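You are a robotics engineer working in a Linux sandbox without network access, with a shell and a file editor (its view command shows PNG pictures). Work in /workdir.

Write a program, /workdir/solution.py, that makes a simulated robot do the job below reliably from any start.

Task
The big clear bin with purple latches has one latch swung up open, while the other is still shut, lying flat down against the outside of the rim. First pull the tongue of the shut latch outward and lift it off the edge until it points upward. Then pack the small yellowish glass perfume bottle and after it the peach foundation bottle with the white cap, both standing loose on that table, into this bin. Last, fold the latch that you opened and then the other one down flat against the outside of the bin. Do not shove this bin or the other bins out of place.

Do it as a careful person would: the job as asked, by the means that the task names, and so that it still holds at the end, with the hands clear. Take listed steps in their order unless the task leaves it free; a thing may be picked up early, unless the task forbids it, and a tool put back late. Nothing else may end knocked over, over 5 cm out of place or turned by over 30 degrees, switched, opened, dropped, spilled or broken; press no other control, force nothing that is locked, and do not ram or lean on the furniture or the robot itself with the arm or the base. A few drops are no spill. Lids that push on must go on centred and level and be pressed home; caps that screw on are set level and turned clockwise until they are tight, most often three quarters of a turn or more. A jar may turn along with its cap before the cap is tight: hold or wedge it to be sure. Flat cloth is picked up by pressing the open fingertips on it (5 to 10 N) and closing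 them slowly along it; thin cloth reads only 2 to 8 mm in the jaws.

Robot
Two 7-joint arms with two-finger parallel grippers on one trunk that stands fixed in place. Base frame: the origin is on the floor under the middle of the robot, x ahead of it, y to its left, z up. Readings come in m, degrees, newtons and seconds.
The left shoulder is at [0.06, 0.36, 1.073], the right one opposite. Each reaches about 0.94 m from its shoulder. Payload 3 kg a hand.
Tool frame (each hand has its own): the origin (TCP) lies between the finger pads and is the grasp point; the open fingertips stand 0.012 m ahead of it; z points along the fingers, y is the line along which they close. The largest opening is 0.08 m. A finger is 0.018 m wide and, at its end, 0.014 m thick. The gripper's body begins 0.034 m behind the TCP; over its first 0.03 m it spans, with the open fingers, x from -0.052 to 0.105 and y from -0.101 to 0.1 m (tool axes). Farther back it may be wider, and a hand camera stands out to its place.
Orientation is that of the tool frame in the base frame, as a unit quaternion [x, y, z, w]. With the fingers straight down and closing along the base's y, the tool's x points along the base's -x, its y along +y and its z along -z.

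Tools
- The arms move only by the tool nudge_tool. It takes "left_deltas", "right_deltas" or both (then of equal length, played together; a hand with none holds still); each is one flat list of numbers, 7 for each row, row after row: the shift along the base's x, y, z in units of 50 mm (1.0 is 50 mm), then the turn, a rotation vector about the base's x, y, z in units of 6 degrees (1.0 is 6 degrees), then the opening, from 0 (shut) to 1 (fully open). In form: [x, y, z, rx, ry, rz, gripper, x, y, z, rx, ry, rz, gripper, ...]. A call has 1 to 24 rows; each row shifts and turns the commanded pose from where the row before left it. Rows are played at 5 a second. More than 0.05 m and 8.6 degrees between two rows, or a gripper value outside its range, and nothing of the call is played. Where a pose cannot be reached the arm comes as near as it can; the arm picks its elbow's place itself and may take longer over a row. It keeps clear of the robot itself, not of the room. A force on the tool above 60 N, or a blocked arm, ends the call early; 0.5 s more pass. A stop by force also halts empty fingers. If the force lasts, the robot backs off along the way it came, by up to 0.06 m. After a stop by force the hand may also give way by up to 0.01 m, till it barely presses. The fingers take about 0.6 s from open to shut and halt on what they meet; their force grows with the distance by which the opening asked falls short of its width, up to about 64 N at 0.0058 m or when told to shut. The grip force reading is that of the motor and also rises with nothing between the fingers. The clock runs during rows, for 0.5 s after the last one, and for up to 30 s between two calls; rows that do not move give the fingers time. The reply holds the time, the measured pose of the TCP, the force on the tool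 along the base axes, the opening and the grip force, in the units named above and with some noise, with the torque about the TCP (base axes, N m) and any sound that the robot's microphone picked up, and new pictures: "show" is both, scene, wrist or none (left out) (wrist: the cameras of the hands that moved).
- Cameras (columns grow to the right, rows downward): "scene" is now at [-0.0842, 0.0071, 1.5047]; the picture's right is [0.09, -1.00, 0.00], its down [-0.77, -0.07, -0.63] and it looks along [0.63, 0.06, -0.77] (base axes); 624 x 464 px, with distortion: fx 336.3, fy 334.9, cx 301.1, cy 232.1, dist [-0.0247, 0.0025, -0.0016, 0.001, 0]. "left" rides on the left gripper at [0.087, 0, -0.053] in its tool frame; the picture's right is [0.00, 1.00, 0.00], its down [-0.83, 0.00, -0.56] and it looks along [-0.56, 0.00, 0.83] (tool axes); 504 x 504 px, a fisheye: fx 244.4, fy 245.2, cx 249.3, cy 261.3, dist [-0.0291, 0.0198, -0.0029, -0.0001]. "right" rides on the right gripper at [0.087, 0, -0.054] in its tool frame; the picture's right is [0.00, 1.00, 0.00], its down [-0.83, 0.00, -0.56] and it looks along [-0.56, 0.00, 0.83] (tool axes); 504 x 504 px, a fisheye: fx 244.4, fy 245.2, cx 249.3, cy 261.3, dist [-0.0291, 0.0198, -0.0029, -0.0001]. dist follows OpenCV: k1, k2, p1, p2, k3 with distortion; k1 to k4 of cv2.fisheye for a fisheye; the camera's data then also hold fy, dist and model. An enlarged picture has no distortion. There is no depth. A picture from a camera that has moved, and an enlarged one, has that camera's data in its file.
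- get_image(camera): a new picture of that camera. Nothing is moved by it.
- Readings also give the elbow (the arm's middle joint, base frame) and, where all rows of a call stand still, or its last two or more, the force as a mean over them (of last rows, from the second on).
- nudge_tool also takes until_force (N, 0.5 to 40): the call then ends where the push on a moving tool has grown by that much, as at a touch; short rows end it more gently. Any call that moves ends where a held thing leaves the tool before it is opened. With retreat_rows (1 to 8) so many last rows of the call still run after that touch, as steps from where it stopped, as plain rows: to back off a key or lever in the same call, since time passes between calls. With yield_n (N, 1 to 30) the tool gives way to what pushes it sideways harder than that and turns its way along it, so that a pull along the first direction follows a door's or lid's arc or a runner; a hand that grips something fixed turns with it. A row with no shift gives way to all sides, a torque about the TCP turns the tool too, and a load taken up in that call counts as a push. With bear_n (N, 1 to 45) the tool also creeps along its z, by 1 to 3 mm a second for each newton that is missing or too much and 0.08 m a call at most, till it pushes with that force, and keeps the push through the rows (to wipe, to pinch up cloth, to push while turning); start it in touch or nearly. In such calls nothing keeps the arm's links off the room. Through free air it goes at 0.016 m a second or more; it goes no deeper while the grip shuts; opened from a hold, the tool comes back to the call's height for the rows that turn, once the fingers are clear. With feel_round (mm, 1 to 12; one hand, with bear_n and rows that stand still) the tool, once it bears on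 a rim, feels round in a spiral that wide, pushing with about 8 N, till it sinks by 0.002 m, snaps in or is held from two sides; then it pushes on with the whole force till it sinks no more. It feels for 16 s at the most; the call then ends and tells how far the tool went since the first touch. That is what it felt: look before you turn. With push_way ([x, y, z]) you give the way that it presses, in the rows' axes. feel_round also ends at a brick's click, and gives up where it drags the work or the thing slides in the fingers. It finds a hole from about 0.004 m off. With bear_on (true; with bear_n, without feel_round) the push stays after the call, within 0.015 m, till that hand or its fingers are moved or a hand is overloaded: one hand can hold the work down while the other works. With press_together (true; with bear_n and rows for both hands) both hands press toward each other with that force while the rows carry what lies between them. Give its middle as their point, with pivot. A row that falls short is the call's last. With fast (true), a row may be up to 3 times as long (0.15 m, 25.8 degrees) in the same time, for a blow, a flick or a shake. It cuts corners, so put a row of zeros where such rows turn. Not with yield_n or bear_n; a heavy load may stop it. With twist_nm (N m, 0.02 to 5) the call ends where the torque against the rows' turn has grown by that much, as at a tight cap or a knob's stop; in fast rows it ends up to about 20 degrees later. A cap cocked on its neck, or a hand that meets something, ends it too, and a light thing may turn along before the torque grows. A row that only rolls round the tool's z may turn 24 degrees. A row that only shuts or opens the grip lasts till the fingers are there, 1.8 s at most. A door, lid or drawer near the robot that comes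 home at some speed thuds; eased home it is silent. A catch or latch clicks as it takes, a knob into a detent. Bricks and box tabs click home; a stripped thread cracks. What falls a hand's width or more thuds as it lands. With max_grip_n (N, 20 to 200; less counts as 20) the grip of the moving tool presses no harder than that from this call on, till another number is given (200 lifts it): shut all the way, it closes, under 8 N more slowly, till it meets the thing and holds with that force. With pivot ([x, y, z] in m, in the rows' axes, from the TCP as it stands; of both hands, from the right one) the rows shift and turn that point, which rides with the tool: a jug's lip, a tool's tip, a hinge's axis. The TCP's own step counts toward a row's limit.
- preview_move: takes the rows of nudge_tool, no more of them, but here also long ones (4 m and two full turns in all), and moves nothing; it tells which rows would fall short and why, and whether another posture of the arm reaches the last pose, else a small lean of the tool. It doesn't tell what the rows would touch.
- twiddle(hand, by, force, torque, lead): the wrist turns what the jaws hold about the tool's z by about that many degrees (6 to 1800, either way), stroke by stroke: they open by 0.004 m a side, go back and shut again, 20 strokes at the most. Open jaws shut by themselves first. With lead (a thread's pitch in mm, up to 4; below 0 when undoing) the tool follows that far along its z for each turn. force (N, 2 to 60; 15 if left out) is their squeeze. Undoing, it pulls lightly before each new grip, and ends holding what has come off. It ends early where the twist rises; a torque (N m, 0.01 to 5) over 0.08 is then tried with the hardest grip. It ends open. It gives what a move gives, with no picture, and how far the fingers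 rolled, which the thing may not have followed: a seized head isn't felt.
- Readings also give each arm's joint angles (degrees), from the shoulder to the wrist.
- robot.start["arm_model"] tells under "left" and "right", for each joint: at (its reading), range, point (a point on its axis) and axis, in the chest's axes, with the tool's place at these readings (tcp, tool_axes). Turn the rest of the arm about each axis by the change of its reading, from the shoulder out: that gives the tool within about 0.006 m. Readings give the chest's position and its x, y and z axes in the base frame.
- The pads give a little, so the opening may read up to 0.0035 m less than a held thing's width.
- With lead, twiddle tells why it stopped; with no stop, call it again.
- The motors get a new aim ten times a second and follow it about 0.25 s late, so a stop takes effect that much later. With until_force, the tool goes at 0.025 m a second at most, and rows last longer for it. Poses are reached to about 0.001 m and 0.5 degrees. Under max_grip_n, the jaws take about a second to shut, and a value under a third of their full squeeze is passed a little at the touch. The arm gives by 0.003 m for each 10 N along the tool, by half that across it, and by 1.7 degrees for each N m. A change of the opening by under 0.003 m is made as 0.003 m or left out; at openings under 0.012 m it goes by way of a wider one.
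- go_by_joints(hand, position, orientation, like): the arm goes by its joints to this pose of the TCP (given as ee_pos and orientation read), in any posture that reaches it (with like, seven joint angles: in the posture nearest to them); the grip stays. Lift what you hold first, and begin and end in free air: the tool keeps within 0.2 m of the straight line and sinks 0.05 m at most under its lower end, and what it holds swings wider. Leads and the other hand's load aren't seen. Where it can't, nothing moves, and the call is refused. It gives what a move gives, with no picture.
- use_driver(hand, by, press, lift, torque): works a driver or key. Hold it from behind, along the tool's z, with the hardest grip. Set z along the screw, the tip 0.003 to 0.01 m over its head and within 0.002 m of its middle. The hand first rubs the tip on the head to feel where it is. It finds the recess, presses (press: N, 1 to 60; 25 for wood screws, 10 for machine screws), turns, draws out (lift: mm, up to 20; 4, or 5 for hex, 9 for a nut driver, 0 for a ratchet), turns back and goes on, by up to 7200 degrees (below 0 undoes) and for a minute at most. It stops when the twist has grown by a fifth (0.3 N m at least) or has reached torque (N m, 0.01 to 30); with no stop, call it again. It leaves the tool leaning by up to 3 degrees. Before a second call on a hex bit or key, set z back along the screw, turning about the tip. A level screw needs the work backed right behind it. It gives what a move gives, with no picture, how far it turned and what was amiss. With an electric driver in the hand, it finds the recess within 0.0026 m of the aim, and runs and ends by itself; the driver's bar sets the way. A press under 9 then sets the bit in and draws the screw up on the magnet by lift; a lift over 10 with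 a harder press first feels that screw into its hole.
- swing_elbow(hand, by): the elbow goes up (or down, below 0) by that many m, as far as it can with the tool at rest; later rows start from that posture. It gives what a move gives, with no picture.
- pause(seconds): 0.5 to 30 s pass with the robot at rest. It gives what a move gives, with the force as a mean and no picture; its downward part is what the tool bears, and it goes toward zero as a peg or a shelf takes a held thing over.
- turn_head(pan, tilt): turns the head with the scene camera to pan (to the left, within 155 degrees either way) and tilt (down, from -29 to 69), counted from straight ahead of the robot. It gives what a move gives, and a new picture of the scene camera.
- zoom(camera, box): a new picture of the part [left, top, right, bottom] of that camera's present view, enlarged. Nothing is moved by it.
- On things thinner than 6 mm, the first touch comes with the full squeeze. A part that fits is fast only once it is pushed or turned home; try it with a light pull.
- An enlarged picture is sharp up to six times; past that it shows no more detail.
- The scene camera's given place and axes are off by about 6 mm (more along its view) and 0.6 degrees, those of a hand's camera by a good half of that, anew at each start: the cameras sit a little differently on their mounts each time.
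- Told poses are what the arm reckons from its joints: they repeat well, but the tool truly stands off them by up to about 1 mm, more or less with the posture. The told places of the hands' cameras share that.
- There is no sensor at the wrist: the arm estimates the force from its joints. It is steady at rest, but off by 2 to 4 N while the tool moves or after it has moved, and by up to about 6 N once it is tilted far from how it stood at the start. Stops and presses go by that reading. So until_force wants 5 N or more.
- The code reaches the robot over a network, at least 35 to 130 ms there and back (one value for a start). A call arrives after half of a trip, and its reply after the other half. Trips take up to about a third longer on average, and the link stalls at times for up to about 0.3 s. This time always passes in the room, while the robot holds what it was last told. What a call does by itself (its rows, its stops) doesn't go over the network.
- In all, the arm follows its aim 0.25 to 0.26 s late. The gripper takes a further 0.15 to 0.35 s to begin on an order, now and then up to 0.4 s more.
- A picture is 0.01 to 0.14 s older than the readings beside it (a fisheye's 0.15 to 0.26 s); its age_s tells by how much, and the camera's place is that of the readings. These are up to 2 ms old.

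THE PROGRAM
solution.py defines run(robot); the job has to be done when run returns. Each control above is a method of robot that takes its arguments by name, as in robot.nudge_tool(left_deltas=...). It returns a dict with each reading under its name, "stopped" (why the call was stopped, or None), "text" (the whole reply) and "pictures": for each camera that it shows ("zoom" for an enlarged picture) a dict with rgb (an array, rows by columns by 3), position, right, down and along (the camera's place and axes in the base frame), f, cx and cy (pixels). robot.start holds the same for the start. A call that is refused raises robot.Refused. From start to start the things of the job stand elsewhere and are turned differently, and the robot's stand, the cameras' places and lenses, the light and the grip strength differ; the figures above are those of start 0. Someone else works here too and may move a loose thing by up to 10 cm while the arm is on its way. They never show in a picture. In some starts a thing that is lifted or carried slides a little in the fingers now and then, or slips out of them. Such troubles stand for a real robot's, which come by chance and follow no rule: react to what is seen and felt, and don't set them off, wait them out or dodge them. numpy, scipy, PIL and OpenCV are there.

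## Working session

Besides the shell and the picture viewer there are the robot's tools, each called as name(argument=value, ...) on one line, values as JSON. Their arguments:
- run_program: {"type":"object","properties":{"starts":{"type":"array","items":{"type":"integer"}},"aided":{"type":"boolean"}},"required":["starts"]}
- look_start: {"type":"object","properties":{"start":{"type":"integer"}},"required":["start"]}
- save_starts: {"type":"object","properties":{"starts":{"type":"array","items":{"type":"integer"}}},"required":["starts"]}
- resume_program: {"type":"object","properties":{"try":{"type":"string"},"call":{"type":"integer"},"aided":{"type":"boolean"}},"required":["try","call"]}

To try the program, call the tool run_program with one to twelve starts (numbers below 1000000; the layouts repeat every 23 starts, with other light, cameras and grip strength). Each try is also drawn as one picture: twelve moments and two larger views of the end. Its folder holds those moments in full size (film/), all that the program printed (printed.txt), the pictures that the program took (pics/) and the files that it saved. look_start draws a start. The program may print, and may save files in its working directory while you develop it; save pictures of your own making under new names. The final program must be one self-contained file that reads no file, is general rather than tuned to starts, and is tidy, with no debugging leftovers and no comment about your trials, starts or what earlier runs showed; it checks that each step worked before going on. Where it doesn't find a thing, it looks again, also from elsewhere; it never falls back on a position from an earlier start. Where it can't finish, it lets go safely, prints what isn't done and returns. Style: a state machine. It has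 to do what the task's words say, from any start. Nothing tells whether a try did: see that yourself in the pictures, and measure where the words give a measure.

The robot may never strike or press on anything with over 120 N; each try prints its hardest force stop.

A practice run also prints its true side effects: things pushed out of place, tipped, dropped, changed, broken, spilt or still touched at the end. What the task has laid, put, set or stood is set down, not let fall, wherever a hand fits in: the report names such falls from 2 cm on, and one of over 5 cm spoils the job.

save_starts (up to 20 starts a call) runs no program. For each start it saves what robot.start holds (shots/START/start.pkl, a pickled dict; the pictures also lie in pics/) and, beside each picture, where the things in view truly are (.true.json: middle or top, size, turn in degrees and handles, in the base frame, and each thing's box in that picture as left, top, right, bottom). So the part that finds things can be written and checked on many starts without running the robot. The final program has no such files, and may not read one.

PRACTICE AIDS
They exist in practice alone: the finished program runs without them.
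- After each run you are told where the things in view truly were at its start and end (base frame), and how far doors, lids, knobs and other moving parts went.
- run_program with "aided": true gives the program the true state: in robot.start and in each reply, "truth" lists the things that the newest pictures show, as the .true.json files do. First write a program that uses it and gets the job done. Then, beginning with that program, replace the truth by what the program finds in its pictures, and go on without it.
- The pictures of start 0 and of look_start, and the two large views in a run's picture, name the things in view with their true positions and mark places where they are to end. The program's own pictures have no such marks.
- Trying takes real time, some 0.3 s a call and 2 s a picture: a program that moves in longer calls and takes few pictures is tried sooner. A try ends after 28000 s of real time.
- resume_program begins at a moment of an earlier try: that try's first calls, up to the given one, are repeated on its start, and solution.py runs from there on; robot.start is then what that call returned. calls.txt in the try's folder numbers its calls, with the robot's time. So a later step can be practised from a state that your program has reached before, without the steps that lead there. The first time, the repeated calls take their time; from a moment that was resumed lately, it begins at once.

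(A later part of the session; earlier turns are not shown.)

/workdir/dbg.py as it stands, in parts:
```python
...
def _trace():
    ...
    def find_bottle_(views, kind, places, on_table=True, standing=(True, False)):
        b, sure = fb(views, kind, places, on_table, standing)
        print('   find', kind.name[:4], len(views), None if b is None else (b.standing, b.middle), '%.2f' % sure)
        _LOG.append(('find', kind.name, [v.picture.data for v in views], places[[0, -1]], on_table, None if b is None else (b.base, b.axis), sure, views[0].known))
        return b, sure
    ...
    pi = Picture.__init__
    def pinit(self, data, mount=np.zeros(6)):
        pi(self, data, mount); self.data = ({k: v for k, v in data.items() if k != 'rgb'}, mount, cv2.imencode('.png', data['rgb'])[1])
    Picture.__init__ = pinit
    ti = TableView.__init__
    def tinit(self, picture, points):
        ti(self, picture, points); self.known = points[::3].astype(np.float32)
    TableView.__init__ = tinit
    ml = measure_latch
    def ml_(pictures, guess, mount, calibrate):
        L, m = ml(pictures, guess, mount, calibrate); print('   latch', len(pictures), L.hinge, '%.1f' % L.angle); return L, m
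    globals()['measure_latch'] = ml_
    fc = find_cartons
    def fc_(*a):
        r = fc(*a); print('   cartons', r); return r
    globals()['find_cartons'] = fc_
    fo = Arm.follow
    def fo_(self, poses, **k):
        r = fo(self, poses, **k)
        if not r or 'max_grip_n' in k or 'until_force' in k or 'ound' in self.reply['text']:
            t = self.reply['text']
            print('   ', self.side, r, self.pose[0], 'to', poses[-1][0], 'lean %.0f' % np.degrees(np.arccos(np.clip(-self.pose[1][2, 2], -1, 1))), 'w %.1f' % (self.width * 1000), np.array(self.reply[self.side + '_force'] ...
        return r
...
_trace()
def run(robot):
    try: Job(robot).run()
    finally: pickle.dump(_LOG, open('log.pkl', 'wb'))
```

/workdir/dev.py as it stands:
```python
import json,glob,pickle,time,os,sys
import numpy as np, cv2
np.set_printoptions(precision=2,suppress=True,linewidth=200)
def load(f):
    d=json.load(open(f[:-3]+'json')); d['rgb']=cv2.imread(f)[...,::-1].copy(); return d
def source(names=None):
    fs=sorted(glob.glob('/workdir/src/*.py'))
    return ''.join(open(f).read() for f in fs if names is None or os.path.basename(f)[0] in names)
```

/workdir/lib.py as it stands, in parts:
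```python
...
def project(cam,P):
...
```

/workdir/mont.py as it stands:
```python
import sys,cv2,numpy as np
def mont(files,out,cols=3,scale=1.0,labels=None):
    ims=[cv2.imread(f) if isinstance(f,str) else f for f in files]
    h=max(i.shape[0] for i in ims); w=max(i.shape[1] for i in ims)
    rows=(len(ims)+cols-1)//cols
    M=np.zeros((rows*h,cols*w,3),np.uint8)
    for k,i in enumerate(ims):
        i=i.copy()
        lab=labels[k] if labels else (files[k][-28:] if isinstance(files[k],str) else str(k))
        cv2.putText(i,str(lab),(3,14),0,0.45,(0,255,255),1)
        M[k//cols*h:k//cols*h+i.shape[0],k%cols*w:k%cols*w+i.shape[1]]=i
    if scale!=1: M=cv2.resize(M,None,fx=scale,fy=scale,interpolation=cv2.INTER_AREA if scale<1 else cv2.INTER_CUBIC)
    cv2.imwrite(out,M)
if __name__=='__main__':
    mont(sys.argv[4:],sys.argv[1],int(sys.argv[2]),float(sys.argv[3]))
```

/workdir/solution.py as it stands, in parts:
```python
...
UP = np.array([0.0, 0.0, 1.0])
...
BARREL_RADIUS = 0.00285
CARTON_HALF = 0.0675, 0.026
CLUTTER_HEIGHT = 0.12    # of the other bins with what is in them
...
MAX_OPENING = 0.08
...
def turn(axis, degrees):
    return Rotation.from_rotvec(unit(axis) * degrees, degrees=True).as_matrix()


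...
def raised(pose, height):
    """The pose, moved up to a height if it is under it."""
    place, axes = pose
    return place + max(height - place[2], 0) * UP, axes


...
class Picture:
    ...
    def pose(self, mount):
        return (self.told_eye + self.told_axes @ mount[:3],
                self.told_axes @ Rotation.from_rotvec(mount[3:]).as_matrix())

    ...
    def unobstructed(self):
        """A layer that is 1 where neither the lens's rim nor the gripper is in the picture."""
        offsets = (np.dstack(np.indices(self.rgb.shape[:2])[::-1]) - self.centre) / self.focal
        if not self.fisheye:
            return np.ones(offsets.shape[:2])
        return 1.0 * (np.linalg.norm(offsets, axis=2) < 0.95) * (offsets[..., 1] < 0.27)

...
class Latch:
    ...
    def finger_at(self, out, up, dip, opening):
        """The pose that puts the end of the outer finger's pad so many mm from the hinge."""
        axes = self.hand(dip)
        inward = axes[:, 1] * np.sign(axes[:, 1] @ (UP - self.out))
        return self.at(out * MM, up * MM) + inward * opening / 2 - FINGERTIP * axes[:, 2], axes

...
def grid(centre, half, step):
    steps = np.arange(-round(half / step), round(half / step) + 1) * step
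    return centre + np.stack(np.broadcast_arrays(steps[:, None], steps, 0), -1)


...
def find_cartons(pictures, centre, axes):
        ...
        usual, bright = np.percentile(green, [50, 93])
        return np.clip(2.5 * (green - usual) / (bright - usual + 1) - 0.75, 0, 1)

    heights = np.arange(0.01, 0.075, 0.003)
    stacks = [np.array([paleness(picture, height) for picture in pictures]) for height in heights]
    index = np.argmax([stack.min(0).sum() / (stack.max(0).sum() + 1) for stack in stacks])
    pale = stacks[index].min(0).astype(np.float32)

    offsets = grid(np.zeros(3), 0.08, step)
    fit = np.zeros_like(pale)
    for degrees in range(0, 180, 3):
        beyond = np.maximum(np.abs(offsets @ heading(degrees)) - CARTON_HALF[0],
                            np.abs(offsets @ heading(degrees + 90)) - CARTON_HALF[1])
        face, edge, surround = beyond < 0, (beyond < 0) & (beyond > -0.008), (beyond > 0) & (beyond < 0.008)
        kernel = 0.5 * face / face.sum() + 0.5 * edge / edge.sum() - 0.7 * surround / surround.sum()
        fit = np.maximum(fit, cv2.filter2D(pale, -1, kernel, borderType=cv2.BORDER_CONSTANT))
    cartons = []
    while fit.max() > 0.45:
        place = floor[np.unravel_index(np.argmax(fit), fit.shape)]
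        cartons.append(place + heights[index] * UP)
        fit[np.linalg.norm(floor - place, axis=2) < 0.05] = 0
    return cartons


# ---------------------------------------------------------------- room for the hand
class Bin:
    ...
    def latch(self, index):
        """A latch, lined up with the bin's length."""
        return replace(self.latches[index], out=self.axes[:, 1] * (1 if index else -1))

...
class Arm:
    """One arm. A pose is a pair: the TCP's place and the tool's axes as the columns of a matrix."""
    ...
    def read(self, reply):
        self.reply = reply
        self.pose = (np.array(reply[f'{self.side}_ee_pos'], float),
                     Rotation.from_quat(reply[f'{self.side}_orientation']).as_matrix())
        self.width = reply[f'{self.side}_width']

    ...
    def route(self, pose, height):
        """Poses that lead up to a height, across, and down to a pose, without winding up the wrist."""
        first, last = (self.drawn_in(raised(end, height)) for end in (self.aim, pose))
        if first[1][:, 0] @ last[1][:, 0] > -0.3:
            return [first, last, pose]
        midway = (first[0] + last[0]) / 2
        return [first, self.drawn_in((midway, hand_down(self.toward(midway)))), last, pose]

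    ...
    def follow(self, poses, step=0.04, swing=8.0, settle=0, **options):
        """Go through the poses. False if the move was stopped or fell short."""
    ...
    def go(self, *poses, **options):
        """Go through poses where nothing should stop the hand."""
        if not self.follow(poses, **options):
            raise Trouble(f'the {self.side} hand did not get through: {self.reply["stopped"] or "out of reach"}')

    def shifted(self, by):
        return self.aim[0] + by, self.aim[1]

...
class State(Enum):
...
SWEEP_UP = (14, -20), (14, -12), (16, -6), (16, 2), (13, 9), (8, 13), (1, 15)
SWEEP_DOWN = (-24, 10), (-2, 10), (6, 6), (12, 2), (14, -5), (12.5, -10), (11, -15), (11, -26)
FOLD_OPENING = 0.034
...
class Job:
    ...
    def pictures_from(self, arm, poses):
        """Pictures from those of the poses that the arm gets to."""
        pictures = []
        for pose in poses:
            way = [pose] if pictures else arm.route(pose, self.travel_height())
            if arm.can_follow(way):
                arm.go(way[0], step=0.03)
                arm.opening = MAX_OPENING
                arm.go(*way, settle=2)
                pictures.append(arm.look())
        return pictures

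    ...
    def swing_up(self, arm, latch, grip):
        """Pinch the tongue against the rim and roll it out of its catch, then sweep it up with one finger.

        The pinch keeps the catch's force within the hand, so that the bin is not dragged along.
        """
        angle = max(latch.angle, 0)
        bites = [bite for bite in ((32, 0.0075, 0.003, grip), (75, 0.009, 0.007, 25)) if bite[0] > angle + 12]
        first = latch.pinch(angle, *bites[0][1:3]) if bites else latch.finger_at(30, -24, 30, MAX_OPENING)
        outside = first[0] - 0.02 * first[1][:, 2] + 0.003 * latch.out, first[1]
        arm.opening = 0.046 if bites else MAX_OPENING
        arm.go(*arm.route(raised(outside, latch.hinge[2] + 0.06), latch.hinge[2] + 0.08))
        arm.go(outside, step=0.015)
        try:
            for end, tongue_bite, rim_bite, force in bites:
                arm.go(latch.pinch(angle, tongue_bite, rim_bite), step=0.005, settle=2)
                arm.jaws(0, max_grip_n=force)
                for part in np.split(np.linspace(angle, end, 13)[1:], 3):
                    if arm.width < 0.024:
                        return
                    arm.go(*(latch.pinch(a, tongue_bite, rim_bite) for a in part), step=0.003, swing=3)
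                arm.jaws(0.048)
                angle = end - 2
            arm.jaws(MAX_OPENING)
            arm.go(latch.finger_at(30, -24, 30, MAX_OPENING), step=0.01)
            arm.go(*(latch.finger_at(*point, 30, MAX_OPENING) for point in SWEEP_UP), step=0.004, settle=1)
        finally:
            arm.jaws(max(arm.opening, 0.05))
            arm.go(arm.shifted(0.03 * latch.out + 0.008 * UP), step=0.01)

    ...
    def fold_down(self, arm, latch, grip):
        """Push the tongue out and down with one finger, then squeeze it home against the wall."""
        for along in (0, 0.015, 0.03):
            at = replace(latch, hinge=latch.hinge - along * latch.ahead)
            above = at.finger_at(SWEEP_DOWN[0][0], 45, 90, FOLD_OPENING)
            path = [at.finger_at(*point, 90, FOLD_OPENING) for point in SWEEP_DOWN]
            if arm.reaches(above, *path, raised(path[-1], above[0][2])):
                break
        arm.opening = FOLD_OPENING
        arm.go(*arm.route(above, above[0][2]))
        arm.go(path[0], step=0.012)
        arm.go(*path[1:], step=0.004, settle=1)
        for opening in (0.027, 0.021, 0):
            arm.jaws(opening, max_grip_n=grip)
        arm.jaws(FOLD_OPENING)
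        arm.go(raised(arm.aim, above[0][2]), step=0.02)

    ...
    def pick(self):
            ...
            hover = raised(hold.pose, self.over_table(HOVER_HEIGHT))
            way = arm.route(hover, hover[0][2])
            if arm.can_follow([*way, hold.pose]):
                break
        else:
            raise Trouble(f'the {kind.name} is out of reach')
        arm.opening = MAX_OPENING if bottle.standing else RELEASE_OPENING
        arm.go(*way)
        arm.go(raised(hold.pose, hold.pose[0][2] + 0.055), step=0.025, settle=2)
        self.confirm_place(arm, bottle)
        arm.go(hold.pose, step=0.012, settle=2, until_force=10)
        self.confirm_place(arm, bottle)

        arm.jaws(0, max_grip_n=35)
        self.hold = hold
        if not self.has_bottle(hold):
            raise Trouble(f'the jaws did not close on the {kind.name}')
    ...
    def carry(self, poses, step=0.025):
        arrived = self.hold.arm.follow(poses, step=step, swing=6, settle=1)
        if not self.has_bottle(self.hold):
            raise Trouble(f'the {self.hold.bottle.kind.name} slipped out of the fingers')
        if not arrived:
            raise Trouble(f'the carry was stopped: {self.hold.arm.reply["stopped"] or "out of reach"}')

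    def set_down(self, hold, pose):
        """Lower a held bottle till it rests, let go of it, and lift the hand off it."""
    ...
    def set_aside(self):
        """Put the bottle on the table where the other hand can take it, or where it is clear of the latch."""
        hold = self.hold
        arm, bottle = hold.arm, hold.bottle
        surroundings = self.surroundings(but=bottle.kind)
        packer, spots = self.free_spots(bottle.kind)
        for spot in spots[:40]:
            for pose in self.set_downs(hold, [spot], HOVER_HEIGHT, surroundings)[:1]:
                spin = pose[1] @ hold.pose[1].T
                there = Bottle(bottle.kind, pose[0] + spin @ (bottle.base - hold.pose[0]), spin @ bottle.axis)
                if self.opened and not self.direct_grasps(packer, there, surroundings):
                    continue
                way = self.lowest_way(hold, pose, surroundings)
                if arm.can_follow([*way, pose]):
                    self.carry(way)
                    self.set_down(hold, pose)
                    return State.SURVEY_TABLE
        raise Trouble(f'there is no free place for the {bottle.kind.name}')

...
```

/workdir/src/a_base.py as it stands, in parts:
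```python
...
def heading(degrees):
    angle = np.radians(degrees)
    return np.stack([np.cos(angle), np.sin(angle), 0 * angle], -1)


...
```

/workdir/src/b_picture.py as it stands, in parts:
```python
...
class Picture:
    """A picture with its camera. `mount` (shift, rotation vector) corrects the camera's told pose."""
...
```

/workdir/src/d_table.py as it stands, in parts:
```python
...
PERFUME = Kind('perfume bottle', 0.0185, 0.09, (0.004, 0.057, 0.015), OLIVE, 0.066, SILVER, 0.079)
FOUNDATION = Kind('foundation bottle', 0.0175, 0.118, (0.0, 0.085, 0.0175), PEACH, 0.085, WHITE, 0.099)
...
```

run_program(starts=[3])

```text
start 3: the program ran to its end; ended at 446 s after 361 calls; force stops 0; side effects: none; picture: runs/013_start3/film.png
truly, at the start (base frame, m): purple bin latch middle [0.719, 0.103, 0.901], turned to 0.0 degrees (shut 0.0, open 180.0); slim perfume bottle middle [0.655, -0.178, 0.778], turned -2.0 degrees; brow kit bin middle [0.719, 0.291, 0.823], turned 0.0 degrees; peach foundation bottle middle [0.648, -0.33, 0.792], turned -46.0 degrees; purple bin latch middle [0.72, 0.479, 0.918], turned to 180.0 degrees (shut 0.0, open 180.0)
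truly, at the end (base frame, m): purple bin latch middle [0.719, 0.098, 0.901], turned to 0.0 degrees (shut 0.0, open 180.0); slim perfume bottle middle [0.809, 0.291, 0.782], turned 64.0 degrees; brow kit bin middle [0.719, 0.286, 0.823], turned 0.0 degrees; peach foundation bottle middle [0.731, 0.393, 0.844], turned 28.0 degrees; purple bin latch middle [0.72, 0.474, 0.901], turned to 0.0 degrees (shut 0.0, open 180.0); wand concealer bag middle [0.119, 0.82, 0.902], turned 13.0 degrees; wand concealer bag middle [0.378, 0.762, 0.827], turned 163.0 degrees; wand concealer bag middle [0.421, 0.863, 0.883], turned -2.0 degrees; wand concealer bag middle [0.54, 0.78, 0.89], turned -24.0 degrees; wand concealer bag middle [0.114, 0.818, 0.866], turned 104.0 degrees
truly, parts that move: purple bin latch turns from 0 (shut) to 180 (open) degrees: 0 at the start, 0 to 180 on the way, 11 at the end; purple bin latch turns from 0 (shut) to 180 (open) degrees: 180 at the start, 180 to 180 on the way, 180 at the end; purple bin latch turns from 0 (shut) to 180 (open) degrees: -0 at the start, -0 to 19.4 on the way, 19.4 at the end; purple bin latch turns from 0 (shut) to 180 (open) degrees: 180 at the start, 180 to 180 on the way, 180 at the end; purple bin latch turns from 0 (shut) to 180 (open) degrees: 9.7 at the start, 9.7 to 9.7 on the way, 9.7 at the end; purple bin latch turns from 0 (shut) to 180 (open) degrees: 29.6 at the start, 29.6 to 29.6 on the way, 29.6 at the end; purple bin latch turns from 0 (shut) to 180 (open) degrees: 33.1 at the start, 33.1 to 33.1 on the way, 33.1 at the end; purple bin latch turns from 0 (shut) to 180 (open) degrees: 180 at the start, 180 to 180 on the way, 180 at the end
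an 0 w 33.7 [-0.8 -0.2  2.1] None 
== set_aside t=242
    right False [0.722 0.032 0.834] to [0.719 0.032 0.812] lean 0 w 33.7 [0.2 1.  2.6] stopped in row 12 (right hand): the force on the tool changed by as much as was asked; the 
    right False [0.721 0.032 0.834] to [0.719 0.032 0.812] lean 0 w 33.7 [0.  1.2 1.5] stopped in row 3 (right hand): the force on the tool changed by as much as was asked; the  
== survey_table t=256
   find foun 3 (np.True_, array([0.72 , 0.027, 0.792])) 0.70
== pick t=268
   find foun 3 (np.True_, array([0.722, 0.027, 0.793])) 0.65
   find foun 1 (np.True_, array([0.723, 0.027, 0.793])) 0.93
    left True [0.721 0.026 0.833] to [0.722 0.027 0.833] lean 0 w 79.5 [ 0.4 -0.4  2.1] None 
   find foun 1 (np.True_, array([0.722, 0.014, 0.793])) 0.26
PICK: the foundation bottle has moved
== survey_table t=293
   find foun 3 (np.True_, array([0.721, 0.027, 0.792])) 0.73
== pick t=311
   find foun 3 (np.True_, array([0.722, 0.027, 0.793])) 0.67
   find foun 1 (np.True_, array([0.723, 0.027, 0.793])) 0.93
    left True [0.722 0.025 0.834] to [0.722 0.027 0.833] lean 0 w 79.5 [-0.1 -1.   0.6] None 
   find foun 1 (np.True_, array([0.717, 0.017, 0.793])) 0.27
    left True [0.722 0.025 0.834] to [0.722 0.027 0.833] lean 0 w 35.0 [-0.2 -0.9  1.3] None 
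== stow t=340
    left False [0.731 0.395 0.885] to [0.731 0.395 0.865] lean 0 w 35.0 [ 0.6 -0.6  0.3] stopped in row 15 (left hand): the force on the tool changed by as much as was asked; the  
    left False [0.731 0.395 0.884] to [0.731 0.395 0.865] lean 0 w 35.0 [ 0.4 -0.1  0.7] stopped in row 3 (left hand): the force on the tool changed by as much as was asked; the c 
== check_packed t=357
   find foun 3 (np.True_, array([0.731, 0.397, 0.845])) 0.78
== fold_latch t=369
   latch 3 [0.72  0.103 0.909] 180.5
    left True [0.719 0.107 0.894] to [0.72  0.109 0.895] lean 0 w 26.7 [ 0.3 -0.6  1.5] None 
    left True [0.719 0.107 0.894] to [0.72  0.109 0.895] lean 0 w 21.1 [0.1 1.1 1.9] None 
    left True [0.719 0.108 0.894] to [0.72  0.109 0.895] lean 0 w 16.2 [2.8 1.2 1.9] None 
   latch 3 [0.72  0.101 0.909] 0.1
== fold_latch t=404
   latch 3 [0.721 0.477 0.91 ] 180.5
    left True [0.719 0.47  0.893] to [0.721 0.471 0.896] lean 0 w 27.4 [ 0.   0.2 -0.2] None 
    left True [0.719 0.47  0.894] to [0.721 0.471 0.896] lean 0 w 21.8 [ 0.3  0.9 -0.1] None 
    left True [0.72  0.468 0.894] to [0.721 0.471 0.896] lean 1 w 16.2 [ 0.5 -2.2  0.4] None 
   latch 3 [0.72  0.474 0.911] -0.6
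Done.
```

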